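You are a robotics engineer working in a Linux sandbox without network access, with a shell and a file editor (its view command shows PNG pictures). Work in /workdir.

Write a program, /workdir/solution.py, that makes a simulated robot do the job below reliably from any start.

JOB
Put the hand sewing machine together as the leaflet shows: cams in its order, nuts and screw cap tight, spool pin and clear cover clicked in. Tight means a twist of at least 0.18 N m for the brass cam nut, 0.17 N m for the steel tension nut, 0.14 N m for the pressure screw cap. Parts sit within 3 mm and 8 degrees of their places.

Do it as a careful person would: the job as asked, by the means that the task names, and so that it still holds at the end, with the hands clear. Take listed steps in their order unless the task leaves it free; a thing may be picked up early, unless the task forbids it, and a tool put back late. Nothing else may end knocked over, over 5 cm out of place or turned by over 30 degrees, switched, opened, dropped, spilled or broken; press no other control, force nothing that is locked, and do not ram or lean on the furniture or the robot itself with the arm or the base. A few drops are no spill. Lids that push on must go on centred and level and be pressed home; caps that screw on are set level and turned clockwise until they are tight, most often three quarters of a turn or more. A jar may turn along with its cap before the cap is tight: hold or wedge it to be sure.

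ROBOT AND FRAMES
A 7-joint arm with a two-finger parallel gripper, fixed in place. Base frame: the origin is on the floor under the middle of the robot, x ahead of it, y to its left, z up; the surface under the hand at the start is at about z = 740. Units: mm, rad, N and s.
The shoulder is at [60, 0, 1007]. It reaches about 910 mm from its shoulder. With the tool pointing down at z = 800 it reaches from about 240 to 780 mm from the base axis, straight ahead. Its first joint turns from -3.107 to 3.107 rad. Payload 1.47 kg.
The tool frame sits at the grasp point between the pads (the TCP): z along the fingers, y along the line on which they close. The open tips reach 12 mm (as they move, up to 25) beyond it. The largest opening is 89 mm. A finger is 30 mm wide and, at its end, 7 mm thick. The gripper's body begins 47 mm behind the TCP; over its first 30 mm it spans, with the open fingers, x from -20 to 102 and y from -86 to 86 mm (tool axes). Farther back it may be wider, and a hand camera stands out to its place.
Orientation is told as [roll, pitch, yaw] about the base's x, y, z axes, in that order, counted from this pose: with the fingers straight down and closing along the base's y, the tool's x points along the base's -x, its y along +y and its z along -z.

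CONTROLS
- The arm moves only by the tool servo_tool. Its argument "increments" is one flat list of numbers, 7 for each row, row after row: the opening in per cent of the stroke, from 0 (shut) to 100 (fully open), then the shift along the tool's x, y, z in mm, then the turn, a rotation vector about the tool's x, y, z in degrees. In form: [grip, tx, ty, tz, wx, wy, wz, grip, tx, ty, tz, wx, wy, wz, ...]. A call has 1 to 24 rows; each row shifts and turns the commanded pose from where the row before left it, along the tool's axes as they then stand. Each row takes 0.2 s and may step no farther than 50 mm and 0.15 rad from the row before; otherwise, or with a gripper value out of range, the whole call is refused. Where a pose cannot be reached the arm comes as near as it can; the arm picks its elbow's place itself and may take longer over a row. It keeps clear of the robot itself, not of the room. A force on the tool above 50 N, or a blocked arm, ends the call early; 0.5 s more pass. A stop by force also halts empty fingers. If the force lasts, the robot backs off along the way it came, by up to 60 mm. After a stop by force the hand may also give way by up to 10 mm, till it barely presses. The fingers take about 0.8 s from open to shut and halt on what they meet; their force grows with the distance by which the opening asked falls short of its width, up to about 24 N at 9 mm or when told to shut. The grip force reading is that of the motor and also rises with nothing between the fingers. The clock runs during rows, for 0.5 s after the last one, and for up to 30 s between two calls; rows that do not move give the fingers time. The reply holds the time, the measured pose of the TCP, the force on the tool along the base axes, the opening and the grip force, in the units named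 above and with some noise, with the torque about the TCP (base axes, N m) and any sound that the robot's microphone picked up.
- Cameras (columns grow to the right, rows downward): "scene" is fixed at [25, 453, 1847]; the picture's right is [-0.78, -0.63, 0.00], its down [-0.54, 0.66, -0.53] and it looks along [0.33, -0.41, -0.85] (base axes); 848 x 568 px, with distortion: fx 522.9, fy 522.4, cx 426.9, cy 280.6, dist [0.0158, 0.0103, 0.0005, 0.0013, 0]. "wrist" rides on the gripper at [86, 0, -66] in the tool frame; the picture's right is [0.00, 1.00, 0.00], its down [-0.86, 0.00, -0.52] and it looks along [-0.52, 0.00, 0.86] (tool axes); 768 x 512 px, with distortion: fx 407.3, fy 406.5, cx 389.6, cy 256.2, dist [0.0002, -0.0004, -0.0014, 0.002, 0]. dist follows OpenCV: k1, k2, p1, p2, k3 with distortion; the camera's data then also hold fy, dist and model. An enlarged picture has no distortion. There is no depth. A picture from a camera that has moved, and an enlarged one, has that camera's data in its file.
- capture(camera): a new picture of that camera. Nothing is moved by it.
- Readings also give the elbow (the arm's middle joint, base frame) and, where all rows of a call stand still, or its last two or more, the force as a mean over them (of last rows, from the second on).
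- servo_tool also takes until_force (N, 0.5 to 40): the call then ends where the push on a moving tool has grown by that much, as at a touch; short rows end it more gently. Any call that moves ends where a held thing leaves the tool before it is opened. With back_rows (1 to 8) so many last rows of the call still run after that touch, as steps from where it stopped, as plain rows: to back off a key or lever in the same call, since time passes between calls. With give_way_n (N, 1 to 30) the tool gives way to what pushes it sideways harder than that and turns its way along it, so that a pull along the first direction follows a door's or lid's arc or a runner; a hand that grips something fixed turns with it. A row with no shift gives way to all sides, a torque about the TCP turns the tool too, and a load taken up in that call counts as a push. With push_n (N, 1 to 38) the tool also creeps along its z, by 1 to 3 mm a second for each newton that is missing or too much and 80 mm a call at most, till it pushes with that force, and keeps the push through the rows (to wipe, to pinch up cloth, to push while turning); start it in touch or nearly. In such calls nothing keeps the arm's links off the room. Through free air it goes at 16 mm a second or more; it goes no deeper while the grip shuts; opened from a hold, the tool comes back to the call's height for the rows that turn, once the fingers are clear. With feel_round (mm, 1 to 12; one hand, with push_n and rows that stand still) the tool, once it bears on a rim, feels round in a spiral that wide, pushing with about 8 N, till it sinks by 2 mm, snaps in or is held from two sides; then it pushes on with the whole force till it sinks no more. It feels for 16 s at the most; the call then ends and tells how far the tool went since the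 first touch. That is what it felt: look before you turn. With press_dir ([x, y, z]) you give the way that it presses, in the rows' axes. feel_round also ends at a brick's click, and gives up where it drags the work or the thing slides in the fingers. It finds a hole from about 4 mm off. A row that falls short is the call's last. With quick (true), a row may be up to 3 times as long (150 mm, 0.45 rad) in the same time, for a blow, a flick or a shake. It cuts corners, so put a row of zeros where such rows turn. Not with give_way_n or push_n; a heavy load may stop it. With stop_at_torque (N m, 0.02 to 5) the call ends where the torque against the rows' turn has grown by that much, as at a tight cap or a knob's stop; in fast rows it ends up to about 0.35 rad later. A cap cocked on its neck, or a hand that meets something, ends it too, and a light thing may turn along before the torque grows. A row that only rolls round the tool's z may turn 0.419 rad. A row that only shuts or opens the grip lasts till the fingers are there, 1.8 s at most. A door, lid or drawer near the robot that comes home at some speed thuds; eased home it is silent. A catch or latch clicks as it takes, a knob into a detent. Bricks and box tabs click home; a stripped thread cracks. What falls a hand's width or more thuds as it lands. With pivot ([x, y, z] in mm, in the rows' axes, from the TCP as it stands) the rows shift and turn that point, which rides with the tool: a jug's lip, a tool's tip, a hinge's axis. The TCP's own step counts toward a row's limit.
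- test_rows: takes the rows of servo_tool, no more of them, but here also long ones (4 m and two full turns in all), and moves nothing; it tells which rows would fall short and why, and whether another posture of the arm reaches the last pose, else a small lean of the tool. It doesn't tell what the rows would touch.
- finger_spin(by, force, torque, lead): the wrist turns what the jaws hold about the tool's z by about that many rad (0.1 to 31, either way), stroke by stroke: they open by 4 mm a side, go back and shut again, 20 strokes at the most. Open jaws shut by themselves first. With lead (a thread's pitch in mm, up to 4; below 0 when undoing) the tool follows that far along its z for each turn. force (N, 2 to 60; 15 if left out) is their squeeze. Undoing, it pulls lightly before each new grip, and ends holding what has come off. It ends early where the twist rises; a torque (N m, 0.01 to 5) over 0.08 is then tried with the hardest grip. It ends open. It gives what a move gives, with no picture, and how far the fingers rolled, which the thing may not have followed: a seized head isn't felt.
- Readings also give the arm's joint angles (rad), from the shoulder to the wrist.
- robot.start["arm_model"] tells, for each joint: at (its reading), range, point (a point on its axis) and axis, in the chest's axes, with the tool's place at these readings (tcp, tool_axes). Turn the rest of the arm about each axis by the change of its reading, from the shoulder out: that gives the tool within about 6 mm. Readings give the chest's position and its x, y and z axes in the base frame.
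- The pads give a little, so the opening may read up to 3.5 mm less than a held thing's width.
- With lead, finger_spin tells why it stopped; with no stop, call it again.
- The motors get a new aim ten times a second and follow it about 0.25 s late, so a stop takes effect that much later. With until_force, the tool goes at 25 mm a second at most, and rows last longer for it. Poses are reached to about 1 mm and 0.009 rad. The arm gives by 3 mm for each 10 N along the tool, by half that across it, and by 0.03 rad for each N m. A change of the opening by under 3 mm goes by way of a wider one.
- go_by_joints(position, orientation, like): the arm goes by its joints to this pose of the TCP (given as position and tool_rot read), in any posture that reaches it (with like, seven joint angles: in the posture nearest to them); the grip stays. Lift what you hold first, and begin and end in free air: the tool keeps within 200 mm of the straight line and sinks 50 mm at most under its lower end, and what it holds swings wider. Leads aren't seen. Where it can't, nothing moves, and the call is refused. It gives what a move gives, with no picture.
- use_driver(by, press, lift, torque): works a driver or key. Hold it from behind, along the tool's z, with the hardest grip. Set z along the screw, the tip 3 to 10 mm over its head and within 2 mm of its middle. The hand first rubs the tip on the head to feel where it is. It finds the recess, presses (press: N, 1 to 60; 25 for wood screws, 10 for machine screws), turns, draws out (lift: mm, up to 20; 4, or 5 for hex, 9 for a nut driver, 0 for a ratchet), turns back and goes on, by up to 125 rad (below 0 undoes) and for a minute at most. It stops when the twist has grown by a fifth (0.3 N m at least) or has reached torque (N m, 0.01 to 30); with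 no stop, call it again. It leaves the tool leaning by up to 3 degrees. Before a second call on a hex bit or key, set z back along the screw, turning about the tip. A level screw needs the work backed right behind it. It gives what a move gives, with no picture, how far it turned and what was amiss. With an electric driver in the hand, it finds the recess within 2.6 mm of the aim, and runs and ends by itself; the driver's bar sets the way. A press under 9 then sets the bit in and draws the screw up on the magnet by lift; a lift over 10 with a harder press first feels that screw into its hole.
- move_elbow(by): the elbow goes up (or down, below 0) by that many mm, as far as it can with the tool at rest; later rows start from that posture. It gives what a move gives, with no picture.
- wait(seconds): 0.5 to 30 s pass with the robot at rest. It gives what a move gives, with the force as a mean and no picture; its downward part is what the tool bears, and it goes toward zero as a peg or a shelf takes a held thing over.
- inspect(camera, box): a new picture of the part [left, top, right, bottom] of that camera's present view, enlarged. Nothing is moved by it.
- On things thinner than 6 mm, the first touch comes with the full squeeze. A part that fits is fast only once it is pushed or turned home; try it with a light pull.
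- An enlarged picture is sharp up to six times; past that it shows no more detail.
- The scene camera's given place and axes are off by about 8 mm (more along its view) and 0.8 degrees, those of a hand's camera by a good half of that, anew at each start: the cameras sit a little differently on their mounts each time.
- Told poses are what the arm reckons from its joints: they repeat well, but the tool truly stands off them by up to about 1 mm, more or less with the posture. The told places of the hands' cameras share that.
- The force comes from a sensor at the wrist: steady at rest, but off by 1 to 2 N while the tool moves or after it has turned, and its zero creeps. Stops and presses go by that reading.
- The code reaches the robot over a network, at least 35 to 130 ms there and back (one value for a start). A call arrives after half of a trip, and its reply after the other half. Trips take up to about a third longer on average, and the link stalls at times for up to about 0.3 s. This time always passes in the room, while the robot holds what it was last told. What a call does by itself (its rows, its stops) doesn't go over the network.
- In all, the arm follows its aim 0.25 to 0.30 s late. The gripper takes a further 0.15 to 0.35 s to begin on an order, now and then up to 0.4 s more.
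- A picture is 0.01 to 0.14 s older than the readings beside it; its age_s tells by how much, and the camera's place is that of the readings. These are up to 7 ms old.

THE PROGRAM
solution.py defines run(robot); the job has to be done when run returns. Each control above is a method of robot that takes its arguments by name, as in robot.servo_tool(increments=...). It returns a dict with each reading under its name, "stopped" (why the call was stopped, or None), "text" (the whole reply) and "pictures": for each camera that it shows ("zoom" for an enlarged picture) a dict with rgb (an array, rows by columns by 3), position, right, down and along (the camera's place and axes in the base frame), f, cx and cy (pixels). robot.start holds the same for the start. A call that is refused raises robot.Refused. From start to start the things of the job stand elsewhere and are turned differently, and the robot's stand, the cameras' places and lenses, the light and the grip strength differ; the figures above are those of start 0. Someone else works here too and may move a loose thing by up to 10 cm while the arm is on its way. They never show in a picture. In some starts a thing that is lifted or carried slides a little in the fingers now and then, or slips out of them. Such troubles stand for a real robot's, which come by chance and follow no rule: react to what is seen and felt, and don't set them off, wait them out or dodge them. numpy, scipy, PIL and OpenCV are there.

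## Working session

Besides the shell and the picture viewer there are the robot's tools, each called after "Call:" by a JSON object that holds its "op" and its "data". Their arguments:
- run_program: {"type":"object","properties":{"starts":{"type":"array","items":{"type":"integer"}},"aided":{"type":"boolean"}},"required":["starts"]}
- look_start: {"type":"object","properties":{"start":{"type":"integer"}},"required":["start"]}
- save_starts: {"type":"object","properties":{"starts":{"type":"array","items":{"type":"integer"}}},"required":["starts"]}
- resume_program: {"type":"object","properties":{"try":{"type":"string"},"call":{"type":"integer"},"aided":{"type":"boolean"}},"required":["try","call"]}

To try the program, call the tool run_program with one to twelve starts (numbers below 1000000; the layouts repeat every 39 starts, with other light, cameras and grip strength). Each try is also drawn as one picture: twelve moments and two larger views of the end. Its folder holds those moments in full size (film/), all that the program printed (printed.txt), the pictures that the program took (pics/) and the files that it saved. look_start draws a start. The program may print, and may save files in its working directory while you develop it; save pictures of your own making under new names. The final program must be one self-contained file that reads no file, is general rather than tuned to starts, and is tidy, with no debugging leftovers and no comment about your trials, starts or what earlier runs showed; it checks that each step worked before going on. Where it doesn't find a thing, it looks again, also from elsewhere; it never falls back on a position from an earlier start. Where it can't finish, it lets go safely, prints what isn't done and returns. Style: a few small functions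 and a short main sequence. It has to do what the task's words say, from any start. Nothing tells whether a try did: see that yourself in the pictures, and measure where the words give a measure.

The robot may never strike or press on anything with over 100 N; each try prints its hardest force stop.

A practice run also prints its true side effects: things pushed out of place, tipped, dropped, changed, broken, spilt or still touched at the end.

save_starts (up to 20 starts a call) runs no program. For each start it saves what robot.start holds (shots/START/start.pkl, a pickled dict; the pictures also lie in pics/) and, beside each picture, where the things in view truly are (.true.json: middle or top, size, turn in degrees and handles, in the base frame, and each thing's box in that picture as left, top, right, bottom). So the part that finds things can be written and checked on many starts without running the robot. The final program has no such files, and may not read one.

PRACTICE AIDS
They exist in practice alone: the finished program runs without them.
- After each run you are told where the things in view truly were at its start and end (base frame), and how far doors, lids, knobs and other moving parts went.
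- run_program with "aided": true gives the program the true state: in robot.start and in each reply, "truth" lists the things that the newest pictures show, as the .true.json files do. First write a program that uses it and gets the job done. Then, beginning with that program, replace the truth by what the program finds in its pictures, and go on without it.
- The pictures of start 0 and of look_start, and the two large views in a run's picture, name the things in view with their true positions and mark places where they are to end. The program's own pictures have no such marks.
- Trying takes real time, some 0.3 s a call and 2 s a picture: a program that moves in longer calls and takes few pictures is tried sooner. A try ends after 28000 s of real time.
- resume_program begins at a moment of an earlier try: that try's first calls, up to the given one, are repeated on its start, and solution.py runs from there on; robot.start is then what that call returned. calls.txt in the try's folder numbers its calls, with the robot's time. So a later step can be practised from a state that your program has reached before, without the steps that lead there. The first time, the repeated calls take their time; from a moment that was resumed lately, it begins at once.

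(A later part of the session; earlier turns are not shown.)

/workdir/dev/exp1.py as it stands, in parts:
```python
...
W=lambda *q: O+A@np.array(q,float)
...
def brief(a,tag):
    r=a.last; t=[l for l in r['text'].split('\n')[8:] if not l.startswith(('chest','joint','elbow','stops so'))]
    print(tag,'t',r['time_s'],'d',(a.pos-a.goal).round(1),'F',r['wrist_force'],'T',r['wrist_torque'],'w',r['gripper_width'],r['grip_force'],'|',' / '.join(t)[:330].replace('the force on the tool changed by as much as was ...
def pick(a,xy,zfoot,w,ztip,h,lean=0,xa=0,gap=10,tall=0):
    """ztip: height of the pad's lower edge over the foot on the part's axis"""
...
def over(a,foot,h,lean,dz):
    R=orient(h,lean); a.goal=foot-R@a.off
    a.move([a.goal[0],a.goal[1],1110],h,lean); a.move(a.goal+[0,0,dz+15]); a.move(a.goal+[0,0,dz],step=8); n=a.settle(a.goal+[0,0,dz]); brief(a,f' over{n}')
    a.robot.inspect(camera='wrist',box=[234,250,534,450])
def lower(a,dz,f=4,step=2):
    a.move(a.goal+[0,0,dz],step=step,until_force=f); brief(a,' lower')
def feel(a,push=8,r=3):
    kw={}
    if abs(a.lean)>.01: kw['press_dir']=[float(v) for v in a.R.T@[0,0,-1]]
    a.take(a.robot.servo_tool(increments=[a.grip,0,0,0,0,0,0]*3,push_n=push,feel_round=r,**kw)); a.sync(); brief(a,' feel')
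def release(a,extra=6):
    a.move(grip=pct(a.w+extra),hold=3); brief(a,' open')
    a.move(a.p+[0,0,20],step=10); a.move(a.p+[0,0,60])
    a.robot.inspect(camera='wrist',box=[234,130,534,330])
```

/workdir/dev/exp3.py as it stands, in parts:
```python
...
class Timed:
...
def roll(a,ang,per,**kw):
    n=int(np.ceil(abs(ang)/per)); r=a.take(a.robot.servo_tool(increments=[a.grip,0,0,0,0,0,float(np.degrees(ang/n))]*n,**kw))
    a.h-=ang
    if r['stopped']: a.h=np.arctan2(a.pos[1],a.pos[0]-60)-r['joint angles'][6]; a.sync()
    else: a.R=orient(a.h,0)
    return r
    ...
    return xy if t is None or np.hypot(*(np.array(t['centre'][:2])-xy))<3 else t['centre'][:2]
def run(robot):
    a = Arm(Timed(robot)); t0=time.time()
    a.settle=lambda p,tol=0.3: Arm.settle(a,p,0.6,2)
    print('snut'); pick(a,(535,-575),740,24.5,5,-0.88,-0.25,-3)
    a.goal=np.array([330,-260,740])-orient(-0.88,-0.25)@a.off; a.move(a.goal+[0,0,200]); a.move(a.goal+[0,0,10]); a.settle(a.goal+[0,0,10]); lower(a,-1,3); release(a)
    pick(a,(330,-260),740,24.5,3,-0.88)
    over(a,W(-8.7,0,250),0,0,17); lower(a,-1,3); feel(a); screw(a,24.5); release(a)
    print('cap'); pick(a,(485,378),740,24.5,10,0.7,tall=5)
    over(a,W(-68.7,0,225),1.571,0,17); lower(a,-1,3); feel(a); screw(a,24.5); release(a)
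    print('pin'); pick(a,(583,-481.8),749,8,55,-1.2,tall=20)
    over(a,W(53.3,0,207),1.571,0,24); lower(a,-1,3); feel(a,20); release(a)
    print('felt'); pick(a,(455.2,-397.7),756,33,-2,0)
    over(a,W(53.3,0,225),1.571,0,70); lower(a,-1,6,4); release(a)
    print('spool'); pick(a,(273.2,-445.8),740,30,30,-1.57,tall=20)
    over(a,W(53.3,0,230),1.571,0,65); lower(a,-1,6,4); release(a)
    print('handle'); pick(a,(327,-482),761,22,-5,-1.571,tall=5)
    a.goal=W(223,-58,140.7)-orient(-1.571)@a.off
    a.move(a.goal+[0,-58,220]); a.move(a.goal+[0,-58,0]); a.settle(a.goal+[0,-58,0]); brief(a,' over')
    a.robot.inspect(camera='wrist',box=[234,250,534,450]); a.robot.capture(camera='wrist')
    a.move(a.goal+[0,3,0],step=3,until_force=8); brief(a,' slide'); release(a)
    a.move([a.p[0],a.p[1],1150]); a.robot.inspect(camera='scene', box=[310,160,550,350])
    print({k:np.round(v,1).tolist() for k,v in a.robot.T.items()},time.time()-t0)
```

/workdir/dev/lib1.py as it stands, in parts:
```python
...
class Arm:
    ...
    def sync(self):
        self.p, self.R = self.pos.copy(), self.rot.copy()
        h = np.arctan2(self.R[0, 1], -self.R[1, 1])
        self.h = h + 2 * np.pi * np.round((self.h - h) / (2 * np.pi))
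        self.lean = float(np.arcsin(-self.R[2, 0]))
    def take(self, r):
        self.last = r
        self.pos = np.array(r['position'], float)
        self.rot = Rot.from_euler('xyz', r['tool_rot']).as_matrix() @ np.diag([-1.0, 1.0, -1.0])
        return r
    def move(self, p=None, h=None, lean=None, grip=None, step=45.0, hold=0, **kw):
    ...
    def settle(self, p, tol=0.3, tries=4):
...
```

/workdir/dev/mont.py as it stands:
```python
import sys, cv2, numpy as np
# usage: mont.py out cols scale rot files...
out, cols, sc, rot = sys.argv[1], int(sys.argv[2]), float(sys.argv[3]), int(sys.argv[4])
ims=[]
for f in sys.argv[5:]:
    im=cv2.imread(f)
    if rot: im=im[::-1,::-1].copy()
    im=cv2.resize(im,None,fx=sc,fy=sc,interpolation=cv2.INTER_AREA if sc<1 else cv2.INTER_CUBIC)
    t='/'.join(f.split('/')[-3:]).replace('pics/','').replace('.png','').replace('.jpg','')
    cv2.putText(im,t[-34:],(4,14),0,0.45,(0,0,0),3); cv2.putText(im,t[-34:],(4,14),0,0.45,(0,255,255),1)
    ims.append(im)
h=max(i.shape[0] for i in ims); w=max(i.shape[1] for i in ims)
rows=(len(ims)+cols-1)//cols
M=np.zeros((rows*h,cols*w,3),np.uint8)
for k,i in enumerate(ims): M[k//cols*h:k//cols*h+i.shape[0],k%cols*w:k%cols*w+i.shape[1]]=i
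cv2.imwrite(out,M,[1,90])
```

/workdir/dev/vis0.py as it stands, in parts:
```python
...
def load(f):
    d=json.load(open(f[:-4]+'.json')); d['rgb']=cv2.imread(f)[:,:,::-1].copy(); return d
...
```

View /workdir/v/a.jpg

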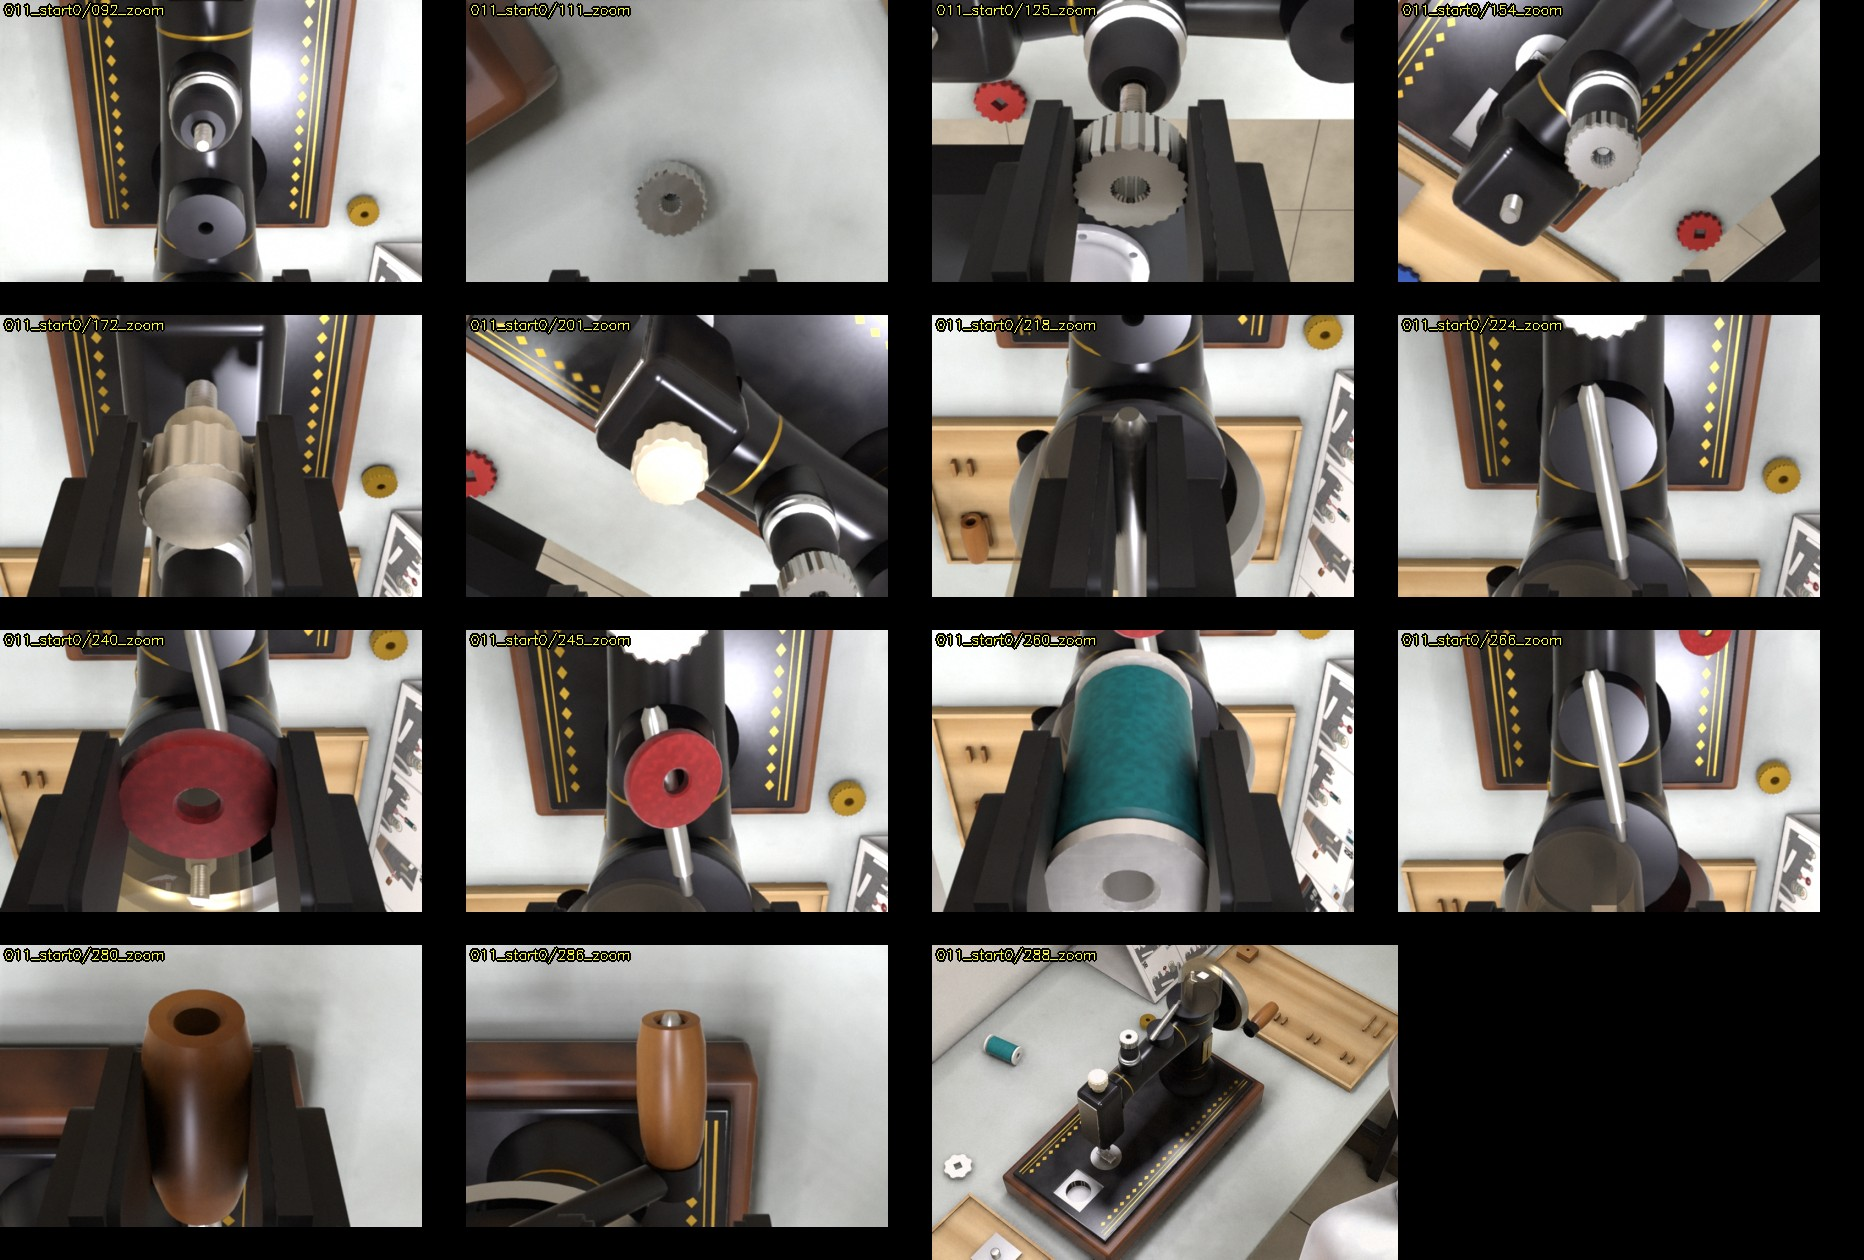

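```bash
cd /workdir; python3 - <<'E'
s=open('dev/exp2.py').read()
i=s.index('def run(robot):')
s=s[:i]+'''def run(robot):
    a = Arm(Timed(robot)); t0=time.time()
    a.settle=lambda p,tol=0.3: Arm.settle(a,p,0.6,2)
    print('pin'); pick(a,(583,-481.8),749,8,50,-0.75,-0.3,tall=25)
    a.robot.capture(camera='wrist')
    over(a,W(53.3,0,207),0,-0.3,24); lower(a,-1,3); a.robot.inspect(camera='wrist',box=[234,130,534,450]); feel(a,20); release(a)
    print('felt'); pick(a,(455.2,-397.7),756,33,-2,0)
    over(a,W(53.3,0,225),1.571,0,78); lower(a,-1,6,4); release(a)
    print('spool'); pick(a,(273.2,-445.8),740,30,30,-1.57,tall=20)
    over(a,W(53.3,0,230),1.571,0,73); lower(a,-1,6,4); release(a)
    print('cap'); pick(a,(485,378),740,24.5,10,0.7,tall=5)
    over(a,W(-68.7,0,225),0,0,17); lower(a,-1,3); feel(a)
    for i in range(4):
        r=a.take(a.robot.finger_spin(by=25,force=20,torque=0.25,lead=1)); brief(a,' spin')
        if r['stopped']: break
    a.h=np.arctan2(a.pos[1],a.pos[0]-60)-r['joint angles'][6]; a.sync(); print(r['joint angles'])
    a.move(grip=0,hold=1); brief(a,' shut'); tot=0
    for i in range(25):
        j=a.last['joint angles'][6]
        r=roll(a,0.05,0.05); tot+=r['joint angles'][6]-j; print(f'   {tot:.3f}',r['wrist_torque'][2],r['gripper_width'],'crack' in r['text'],end=';')
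    print(); release(a)
    a.move([a.p[0],a.p[1],1150]); a.robot.inspect(camera='scene', box=[310,160,550,350])
    print({k:np.round(v,1).tolist() for k,v in a.robot.T.items()},time.time()-t0)
'''
open('dev/exp3.py','w').write(s)
E
cat dev/lib1.py dev/exp1.py dev/exp3.py > solution.py
```

```text
(no output)
```

Call:
{"op": "resume_program", "data": {"try": "010_start0", "call": 73}}

```text
start 0: the program ran to its end; ended at 369 s after 112 calls; force stops 0; side effects: none; picture: runs/012_start0/film.png
truly, at the start (base frame, mm): bobbin case middle [272.0, 218.0, 747.0], turned 106.0 degrees; orange bobbin middle [288.0, 344.0, 746.0], turned 146.0 degrees; bobbin cover plate middle [519.0, 198.0, 758.0], turned -90.0 degrees; blue stitch cam middle [455.0, 282.0, 753.0], turned -90.0 degrees; yellow stitch cam middle [401.0, 386.0, 744.0], turned 176.0 degrees; red stitch cam middle [274.0, 57.0, 744.0], turned 40.0 degrees; white stitch cam middle [668.0, 129.0, 744.0], turned -24.0 degrees; green stitch cam middle [391.0, 282.0, 753.0], turned -90.0 degrees; tension disc middle [327.0, -398.0, 758.0], turned -90.0 degrees; tension disc middle [391.0, -398.0, 758.0], turned -90.0 degrees; spring cup middle [401.0, 228.0, 757.0], turned -7.0 degrees; red spool felt middle [455.0, -398.0, 758.0], turned -90.0 degrees; teal thread spool middle [273.0, -446.0, 768.0], turned 131.0 degrees; wooden crank handle middle [327.0, -482.0, 761.0], turned 91.0 degrees; brass cam nut middle [624.0, -260.0, 747.0], turned 11.0 degrees; clear cam cover middle [455.0, -482.0, 779.0], turned -90.0 degrees
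truly, at the end (base frame, mm): bobbin case middle [272.0, 218.0, 747.0], turned 106.0 degrees; orange bobbin middle [288.0, 344.0, 746.0], turned 146.0 degrees; bobbin cover plate middle [519.0, 198.0, 758.0], turned -90.0 degrees; blue stitch cam middle [455.0, 282.0, 753.0], turned -90.0 degrees; yellow stitch cam middle [401.0, 386.0, 744.0], turned 176.0 degrees; red stitch cam middle [274.0, 57.0, 744.0], turned 40.0 degrees; white stitch cam middle [668.0, 129.0, 744.0], turned -24.0 degrees; green stitch cam middle [391.0, 282.0, 753.0], turned -90.0 degrees; tension disc middle [485.0, -58.0, 967.0], turned 174.0 degrees; tension disc middle [486.0, -58.0, 972.0], turned 180.0 degrees; spring cup middle [485.0, -58.0, 983.0], turned -10.0 degrees; red spool felt middle [486.0, -120.0, 967.0], turned 0.0 degrees; teal thread spool middle [486.0, -120.0, 998.0], turned -49.0 degrees; wooden crank handle middle [327.0, -482.0, 761.0], turned 91.0 degrees; brass cam nut middle [624.0, -260.0, 747.0], turned 11.0 degrees; clear cam cover middle [485.0, -187.0, 996.0], turned -90.0 degrees
[-0.3, -0.1, 0.4] T [0.03, -0.05, 0.0] w 29.2 23.3 | 
 lifted t 203.0 d [ -1.3   0.4 314. ] F [0.0, -0.1, -0.9] T [0.01, -0.01, -0.01] w 29.2 24.2 | 
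 over1 t 213.1 d [ 0.5 -0.  72.7] F [0.0, -0.4, -0.3] T [0.05, -0.01, 0.0] w 29.2 23.9 | 
 lower t 217.7 d [ 0.6 -0.2 -0.1] F [-0.9, 0.2, 2.9] T [0.0, 0.11, 0.01] w 29.2 24.1 | 
 open t 219.6 d [ 0.4 -0.3 -2.1] F [-0.2, 0.3, 0.2] T [-0.04, -0.03, 0.0] w 36.3 0.1 | 
cap
 down t 231.5 d [-0.2  0.3 -0.1] F [0.2, -0.2, 0.7] T [0.03, 0.04, 0.0] w 34.4 0.2 | 
 shut t 233.0 d [-0.3  0.3  0. ] F [0.4, -0.2, 0.6] T [0.03, 0.07, 0.0] w 24.4 24.1 | 
 lifted t 236.9 d [  0.   -1.2 334.6] F [0.2, 0.1, 0.0] T [-0.01, 0.04, 0.0] w 24.4 23.8 | 
 over1 t 243.4 d [ 0.1  0.2 17.6] F [0.5, -0.3, 0.5] T [0.05, 0.07, 0.01] w 24.4 24.6 | 
 lower t 245.4 d [-0.1 -0.3  9.8] F [-0.1, 0.0, -0.4] T [-0.03, -0.01, 0.0] w 24.1 23.4 | stopped in row 6: touch
 feel t 251.7 d [-0.4 -1.   3.7] F [0.8, -0.1, 0.4] T [-0.06, 0.03, 0.02] w 24.1 23.7 | the tool went since the first touch: [-0.4, -0.1, -0.1] / stopped in row 3: it sank and bears again, or is held from two sides; the commanded pose is now the measured one
 spin t 316.8 d [-1.2 -0.9 -0.2] F [-4.1, 2.5, -3.2] T [-0.39, -0.61, -0.01] w 35.9 0.0 | fingers rolled: 18.326 / strokes: 7
 spin t 340.7 d [-1.2 -1.  -0.3] F [-0.6, 0.2, -0.7] T [-0.04, -0.09, 0.0] w 37.4 0.1 | fingers rolled: 0.838 / strokes: 2 / stopped: the twist at the wrist rose to the torque asked for
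[0.084, -0.18, -0.07, 2.142, -0.023, 1.168, -0.618]
 shut t 341.7 d [-1.  -1.1 -0.2] F [-0.3, 0.4, -0.6] T [-0.07, -0.11, 0.01] w 24.1 23.5 | 
   0.033 0.34 24.1 False;   0.086 0.3 24.4 False;   0.140 0.26 24.8 False;   0.183 0.21 24.8 False;   0.238 0.22 24.8 False;   0.290 0.15 24.8 False;   0.334 0.16 24.8 False;   0.391 0.12 24.8 False;   0.440 0.09 24.4 False;   0.489 0.05 24.4 False;   0.539 0.04 24.1 False;   0.580 0.21 23.7 False;   0.627 0.36 24.1 False;   0.677 0.32 24.4 False;   0.728 0.28 24.4 False;   0.775 0.26 24.8 False;   0.831 0.22 24.8 False;   0.878 0.2 24.8 False;   0.927 0.18 24.8 False;   0.983 0.11 24.8 False;   1.028 0.09 24.8 False;   1.084 0.07 24.4 False;   1.133 0.01 24.4 False;   1.175 0.14 24.1 False;   1.225 0.29 24.1 False;
 open t 365.1 d [-1.3 -0.5 -0.4] F [-0.1, 0.4, -0.9] T [-0.07, -0.02, 0.0] w 30.0 0.1 | 
{'servo_tool': [89.0, 186.7, 247.0], 'servo_tool_c': [10.0, 60.1, 32.5], 'capture': [1.0, 1.4, 0.0], 'inspect': [10.0, 15.4, 0.0], 'finger_spin': [2.0, 217.6, 89.0]} 481.28528594970703
```

```bash
cd /workdir; head -12 runs/012*/printed.txt | cut -c1-330;  python3 dev/mont.py v/a.jpg 4 0.55 0 runs/012_start0/pics/{1,2}*_{zoom,wrist}.png
```

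```text
pin
 down t 132.6 d [ 0.2 -0.6 -0.2] F [0.0, 0.0, -0.1] T [0.0, 0.0, 0.01] w 18.1 0.0 | 
 shut t 134.3 d [ 0.6 -0.4  0. ] F [-0.3, 0.0, -0.2] T [-0.01, -0.04, 0.01] w 7.8 23.6 | 
 lifted t 137.4 d [  0.4  -0.5 287.4] F [-0.3, -0.3, -0.1] T [0.05, -0.04, 0.01] w 7.8 24.4 | 
 over1 t 143.4 d [-0.2  0.3 24.4] F [0.2, -0.4, -0.3] T [0.06, 0.02, 0.02] w 7.8 24.0 | 
 lower t 145.6 d [ 0.3 -0.1 15.6] F [0.2, -0.4, 0.8] T [0.05, 0.06, 0.02] w 7.8 23.7 | stopped in row 7: touch
 feel t 150.3 d [-0.5 -1.9  3.6] F [0.3, 0.4, 1.4] T [-0.01, 0.01, 0.0] w 7.8 23.9 | the tool went since the first touch: [-1.3, -1.7, -11.8] / heard: snap / stopped in row 3: it sank and bears again, or is held from two sides; the commanded pose is now the measured one
 open t 151.8 d [-0.1 -2.   3.6] F [0.1, 0.0, 0.3] T [0.0, 0.04, 0.0] w 13.7 0.0 | 
felt
 down t 163.9 d [-1.1 -0.6 -0.2] F [-0.7, 0.2, -0.5] T [-0.03, -0.1, 0.0] w 42.9 0.0 | 
 shut t 166.0 d [-1.  -0.5 -0. ] F [-0.1, 0.1, -0.1] T [-0.01, -0.03, 0.0] w 32.9 23.6 | 
 lifted t 169.3 d [ -0.4   0.5 332. ] F [-0.4, 0.0, -0.1] T [0.0, -0.07, 0.0] w 32.9 24.3 | [ WARN:0@0.181] global loadsave.cpp:275 findDecoder imread_('runs/012_start0/pics/2*_wrist.png'): can't open/read file: check file path/integrity
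Traceback (most recent call last):
  File "/workdir/dev/mont.py", line 8, in <module>
    im=cv2.resize(im,None,fx=sc,fy=sc,interpolation=cv2.INTER_AREA if sc<1 else cv2.INTER_CUBIC)
cv2.error: OpenCV(4.12.0) /io/opencv/modules/imgproc/src/resize.cpp:4208: error: (-215:Assertion failed) !ssize.empty() in function 'resize'
```

View /workdir/v/a.jpg

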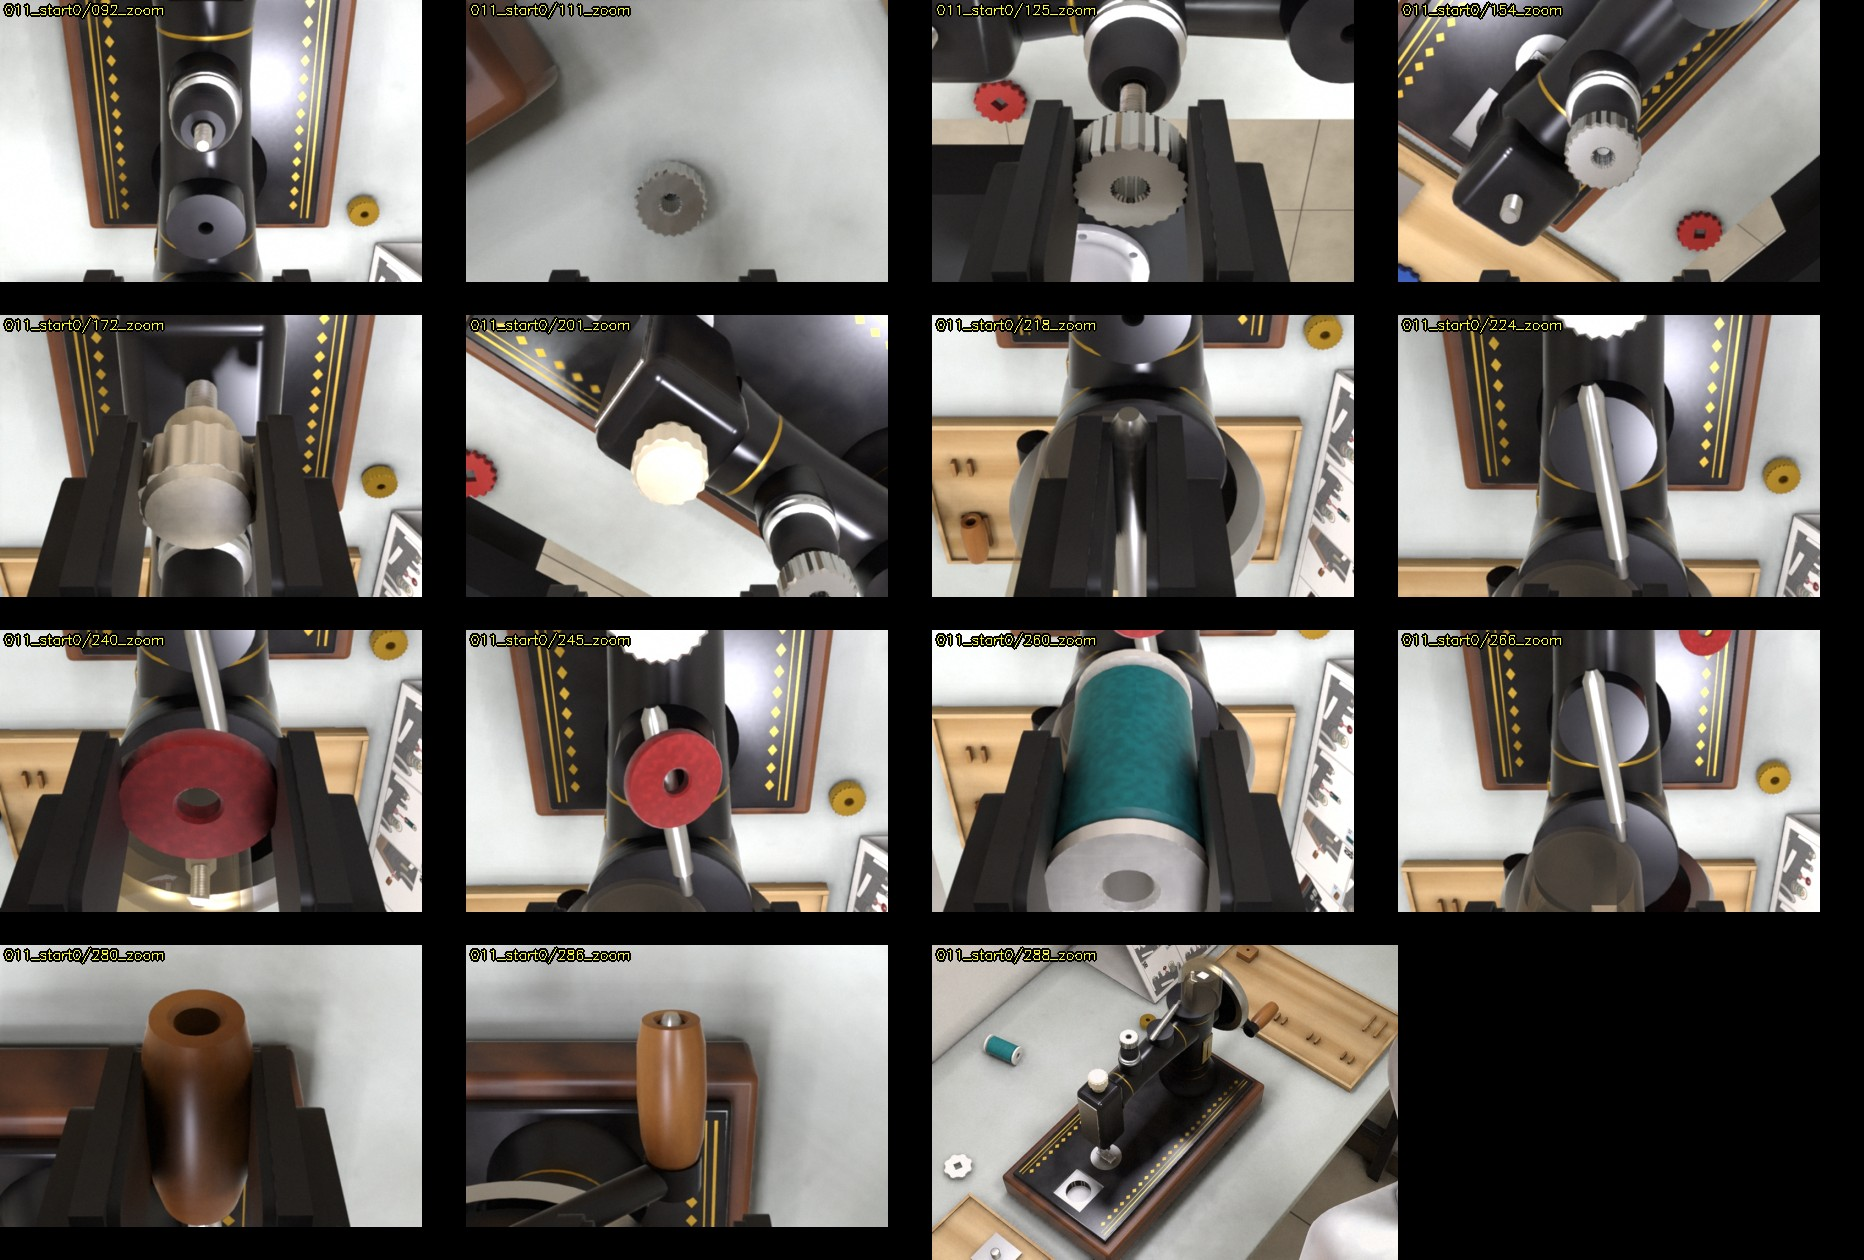

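```bash
cd /workdir; python3 dev/mont.py v/a.jpg 4 0.55 0 $(ls runs/012_start0/pics/*.png | tail -11)
```

```text
(no output)
```

View /workdir/v/a.jpg

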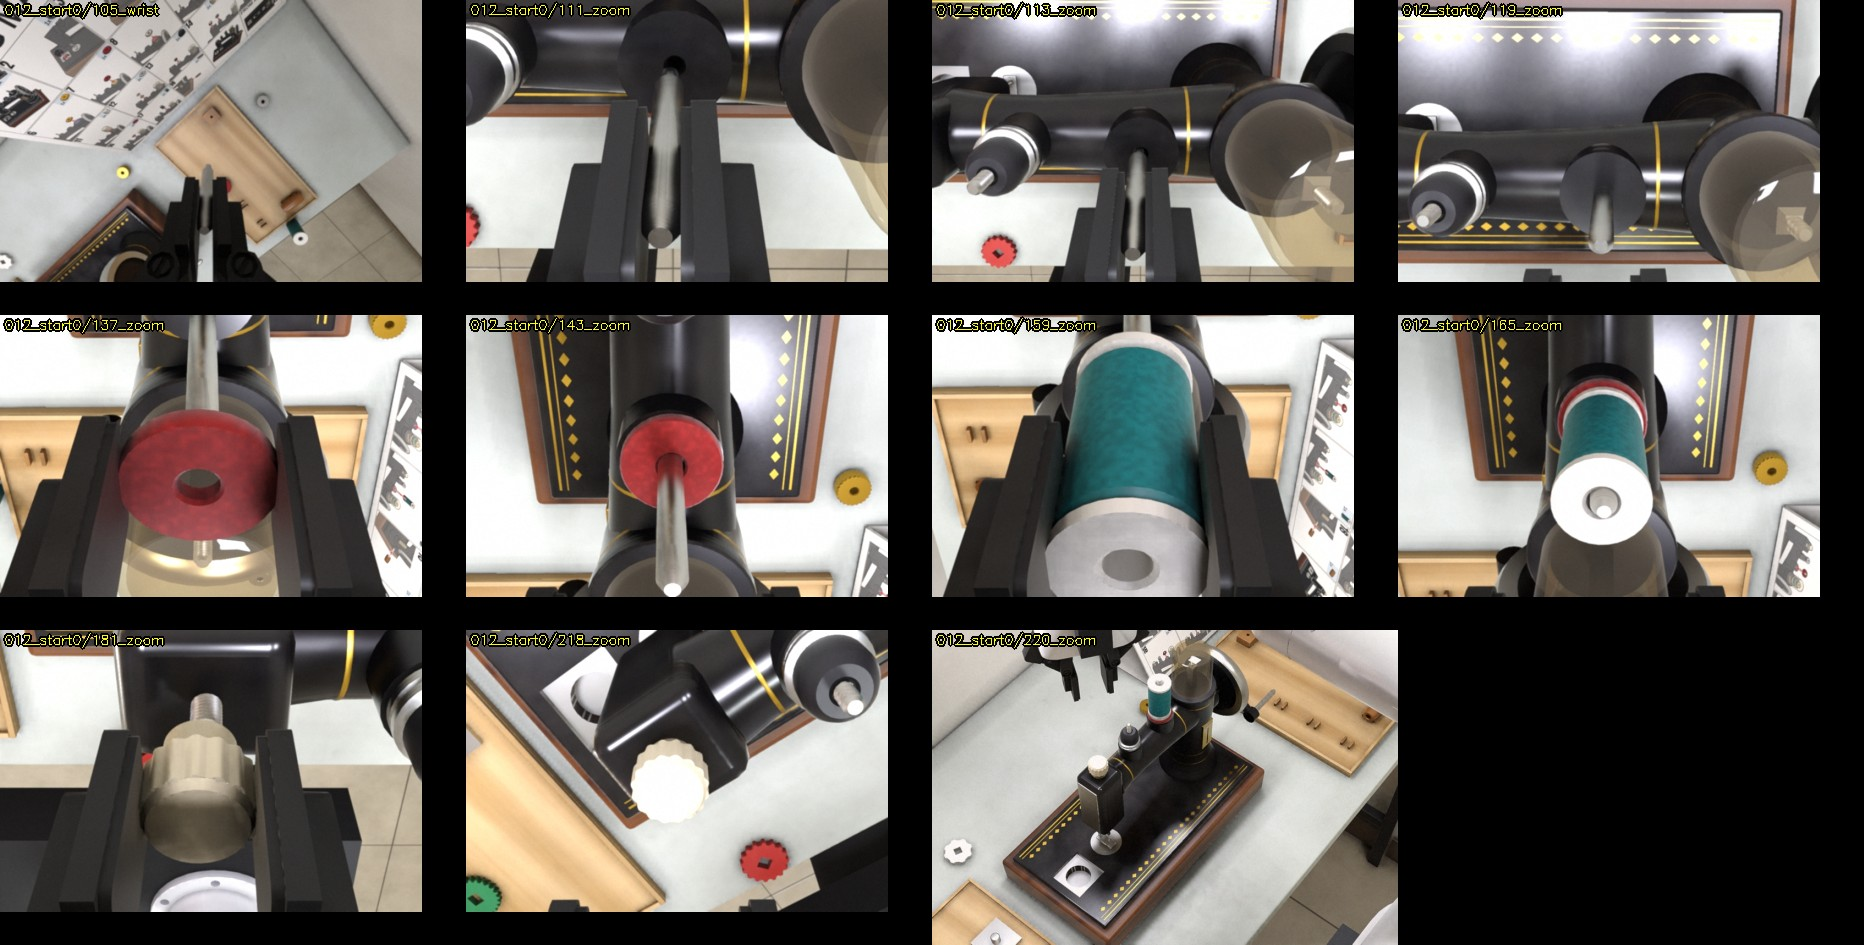

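```bash
cd /workdir; cat > dev/truth.py <<'E'
import json,glob,pickle,numpy as np
def truth(s):
    out={}
    for f in sorted(glob.glob(f'/workdir/shots/{s%39}/pics/*.true.json')):
        d=json.load(open(f)); 
        for t in (d if isinstance(d,list) else d.get('things',d)):
            k=t['name']
            if k=='tension disc' and k in out and np.hypot(*(np.array(out[k]['centre'][:2])-t['centre'][:2]))>5: k+=' 2'
            out.setdefault(k,t)
    return out
E
python3 - <<'E'
import sys; sys.path.insert(0,'dev')
from truth import *
for s in range(39):
    st=pickle.load(open(f'shots/{s}/start.pkl','rb')); T=truth(s)
    g=lambda n: tuple(int(v) for v in T[n]['centre'][:2]) if n in T else None
    print(s,np.round(st['position']).astype(int).tolist(),np.round(st['tool_rot'],2).tolist(),np.round(st['joint angles'],1)[[0,2,6]].tolist(),len(T),g('tension disc'),g('red spool felt'),g('wooden crank handle'),T.get('wooden crank handle',{}).get('yaw'),[ (n[:5],g(n)) for n in T if n.startswith(('steel','press','spool p'))])
print(sorted({n for s in range(39) for n in truth(s)}))
print(st['arm_model'])
E
```

```text
0 [351, -301, 1155] [0.0, 0.0, 0.0] [-0.4, -0.3, 2.4] 16 (327, -398) (455, -398) (327, -482) 91.0 []
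1 [444, 76, 1190] [0.0, 0.0, -0.0] [1.6, -1.0, -2.5] 16 (548, 56) (639, 146) (607, -4) 135.0 []
2 [377, 275, 1200] [0.0, -0.0, 0.0] [0.7, 0.0, -2.4] 16 (513, 20) (603, 111) (572, -39) 57.0 []
3 [53, 388, 1190] [0.0, 0.0, 0.0] [1.6, 0.0, -1.6] 16 (548, 56) (639, 146) (607, -4) 135.0 []
4 [310, 239, 1223] [0.0, 0.0, -0.0] [0.8, 0.0, -2.4] 16 (377, -198) (505, -198) (377, -282) 90.0 [('steel', (610, -197))]
5 [300, 111, 1241] [-0.0, 0.0, -0.0] [1.1, -0.3, -2.4] 16 (327, -248) (455, -248) (327, -332) 90.0 []
6 [78, 456, 1179] [0.0, 0.0, -0.0] [1.5, 0.0, -1.6] 16 (433, 102) (526, 190) (490, 41) 132.0 []
7 [320, 6, 1177] [0.0, 0.0, 0.0] [-1.5, 0.6, 2.3] 16 (277, -398) (405, -398) (277, -482) 90.0 []
8 [402, 91, 1164] [0.0, -0.0, 0.0] [1.4, -0.7, -2.4] 16 (513, 21) (603, 111) (572, -39) 135.0 []
9 [412, 81, 1222] [0.0, -0.0, 0.0] [1.6, -0.8, -2.4] 16 (327, -398) (455, -398) (327, -482) 89.0 []
10 [391, 17, 1218] [0.0, 0.0, 0.0] [-1.6, 0.7, 2.4] 16 (477, 126) (568, 217) (537, 67) 136.0 []
11 [368, -95, 1201] [0.0, 0.0, 0.0] [-1.6, 0.7, 2.3] 16 (277, -198) (405, -198) (277, -282) 90.0 [('steel', (588, -62))]
12 [380, -96, 1214] [0.0, 0.0, -0.0] [-0.7, 0.3, 2.7] 16 (377, -291) (505, -293) (376, -375) 90.0 []
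13 [336, -318, 1158] [0.0, 0.0, 0.0] [-0.3, -0.4, 2.3] 16 (327, -248) (455, -248) (327, -332) 24.0 []
14 [390, -26, 1224] [0.0, 0.0, -0.0] [-1.7, 0.8, 2.3] 16 (373, -375) (500, -391) (363, -459) 83.0 []
15 [455, -144, 1154] [0.0, 0.0, 0.0] [-0.9, 0.5, 2.7] 16 (327, -298) (455, -298) (327, -382) 91.0 []
16 [330, 350, 1187] [0.0, 0.0, -0.0] [0.9, 0.0, -2.2] 16 (513, 91) (603, 182) (572, 32) 136.0 []
17 [422, -191, 1210] [0.0, 0.0, 0.0] [-0.7, 0.2, 2.6] 16 (327, -248) (455, -248) (327, -332) 90.0 [('steel', (547, -345))]
18 [352, 196, 1240] [0.0, 0.0, 0.0] [1.1, -0.3, -2.4] 16 (327, -348) (455, -348) (327, -432) -20.0 []
19 [297, 121, 1207] [0.0, 0.0, 0.0] [1.1, -0.3, -2.4] 16 (377, -298) (505, -298) (377, -382) 92.0 []
20 [304, 101, 1242] [0.0, 0.0, 0.0] [1.3, -0.4, -2.3] 16 (278, -192) (406, -192) (278, -276) 91.0 []
21 [335, -319, 1213] [0.0, -0.0, -0.0] [0.0, -0.8, 2.4] 16 (320, -363) (448, -357) (324, -447) 93.0 []
22 [408, 166, 1139] [0.0, 0.0, 0.0] [1.2, -0.6, -2.5] 16 (312, -241) (440, -239) (313, -324) 66.0 []
23 [424, -94, 1181] [0.0, -0.0, 0.0] [-0.7, 0.4, 2.8] 16 (277, -348) (405, -348) (277, -432) 86.0 []
24 [381, 262, 1204] [0.0, 0.0, 0.0] [0.7, 0.0, -2.5] 16 (277, -298) (405, -298) (277, -382) 89.0 [('press', (290, 290))]
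25 [346, 230, 1138] [0.0, 0.0, 0.0] [0.8, -0.1, -2.4] 16 (327, -248) (455, -248) (327, -332) 91.0 []
26 [371, -276, 1194] [0.0, 0.0, 0.0] [-0.5, -0.2, 2.4] 16 (377, -198) (505, -198) (377, -282) 91.0 []
27 [369, -306, 1180] [0.0, 0.0, 0.0] [0.0, -0.7, 2.4] 16 (279, -372) (407, -369) (281, -456) 91.0 []
28 [417, -178, 1162] [0.0, 0.0, 0.0] [-0.8, 0.3, 2.6] 16 (327, -248) (455, -248) (327, -332) 91.0 []
29 [391, -27, 1226] [-0.0, -0.0, 0.0] [-1.7, 0.8, 2.3] 16 (327, -398) (455, -398) (327, -482) 90.0 []
30 [370, -279, 1205] [0.0, 0.0, 0.0] [-0.5, -0.2, 2.4] 16 (370, -306) (498, -309) (368, -390) 91.0 []
31 [390, -249, 1205] [0.0, 0.0, 0.0] [-0.7, 0.0, 2.5] 16 (277, -298) (405, -298) (277, -382) 91.0 []
32 [423, 156, 1140] [0.0, 0.0, 0.0] [1.6, -0.9, -2.4] 16 (377, -248) (505, -248) (377, -332) 90.0 []
33 [334, -179, 1207] [0.0, 0.0, 0.0] [-0.6, 0.0, 2.5] 16 (261, -295) (388, -290) (263, -379) 93.0 []
34 [320, 13, 1168] [0.0, 0.0, 0.0] [1.1, -0.5, -2.5] 16 (277, -298) (405, -298) (277, -382) 89.0 []
35 [392, 246, 1168] [0.0, 0.0, 0.0] [0.7, -0.0, -2.5] 16 (328, -322) (456, -335) (320, -406) 84.0 []
36 [385, 71, 1181] [0.0, 0.0, -0.0] [1.4, -0.7, -2.5] 16 (273, -195) (401, -192) (275, -279) 92.0 []
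37 [288, 140, 1207] [0.0, 0.0, 0.0] [1.0, -0.3, -2.4] 16 (477, 56) (568, 146) (537, -4) 62.0 []
38 [419, 50, 1195] [0.0, 0.0, 0.0] [1.4, -0.8, -2.6] 16 (327, -348) (455, -348) (327, -432) 90.0 []
['blue stitch cam', 'bobbin case', 'bobbin cover plate', 'brass cam nut', 'clear cam cover', 'green stitch cam', 'orange bobbin', 'pressure screw cap', 'red spool felt', 'red stitch cam', 'spring cup', 'steel tension nut', 'teal thread spool', 'tension disc', 'tension disc 2', 'white stitch cam', 'wooden crank handle', 'yellow stitch cam']
{'at': [1.37794, -0.53407, -0.79814, 1.65876, -0.38868, 1.85354, -2.60037], 'range': [[-3.05433, 3.05433], [-2.02458, 2.05949], [-3.05433, 3.05433], [-0.05236, 3.15905], [-3.05433, 3.05433], [-1.65806, 3.10669], [-3.05433, 3.05433]], 'point': [[60.0, 0.0, 0.0], [60.0, 0.0, 0.0], [31.4, -146.4, 252.2], [74.4, -122.6, 270.8], [354.4, 11.2, 435.1], [354.4, 11.2, 435.1], [419.4, 50.4, 338.0]], 'axis': [[0.0, 0.0, 1.0], [-0.9815, 0.1917, 0.0], [-0.0976, -0.4996, 0.8607], [-0.567, 0.7387, 0.3645], [0.8234, 0.4945, 0.2784], [-0.515, 0.8572, 0.0006], [-0.0008, 0.0002, -1.0]], 'slides': [False, False, False, False, False, False, False], 'tcp': [419.3, 50.4, 188.2], 'tool_axes': [[-1.0, 0.0002, 0.0008], [0.0002, 1.0, 0.0002], [-0.0008, 0.0002, -1.0]]}
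```

```bash
cd /workdir; python3 dev/mont.py v/a.jpg 4 0.62 0 $(for s in 1 2 4 5 7 11 12 14 15 20 22 29 32 34 36 38; do echo shots/$s/pics/000_wrist.png; done)
```

```text
(no output)
```

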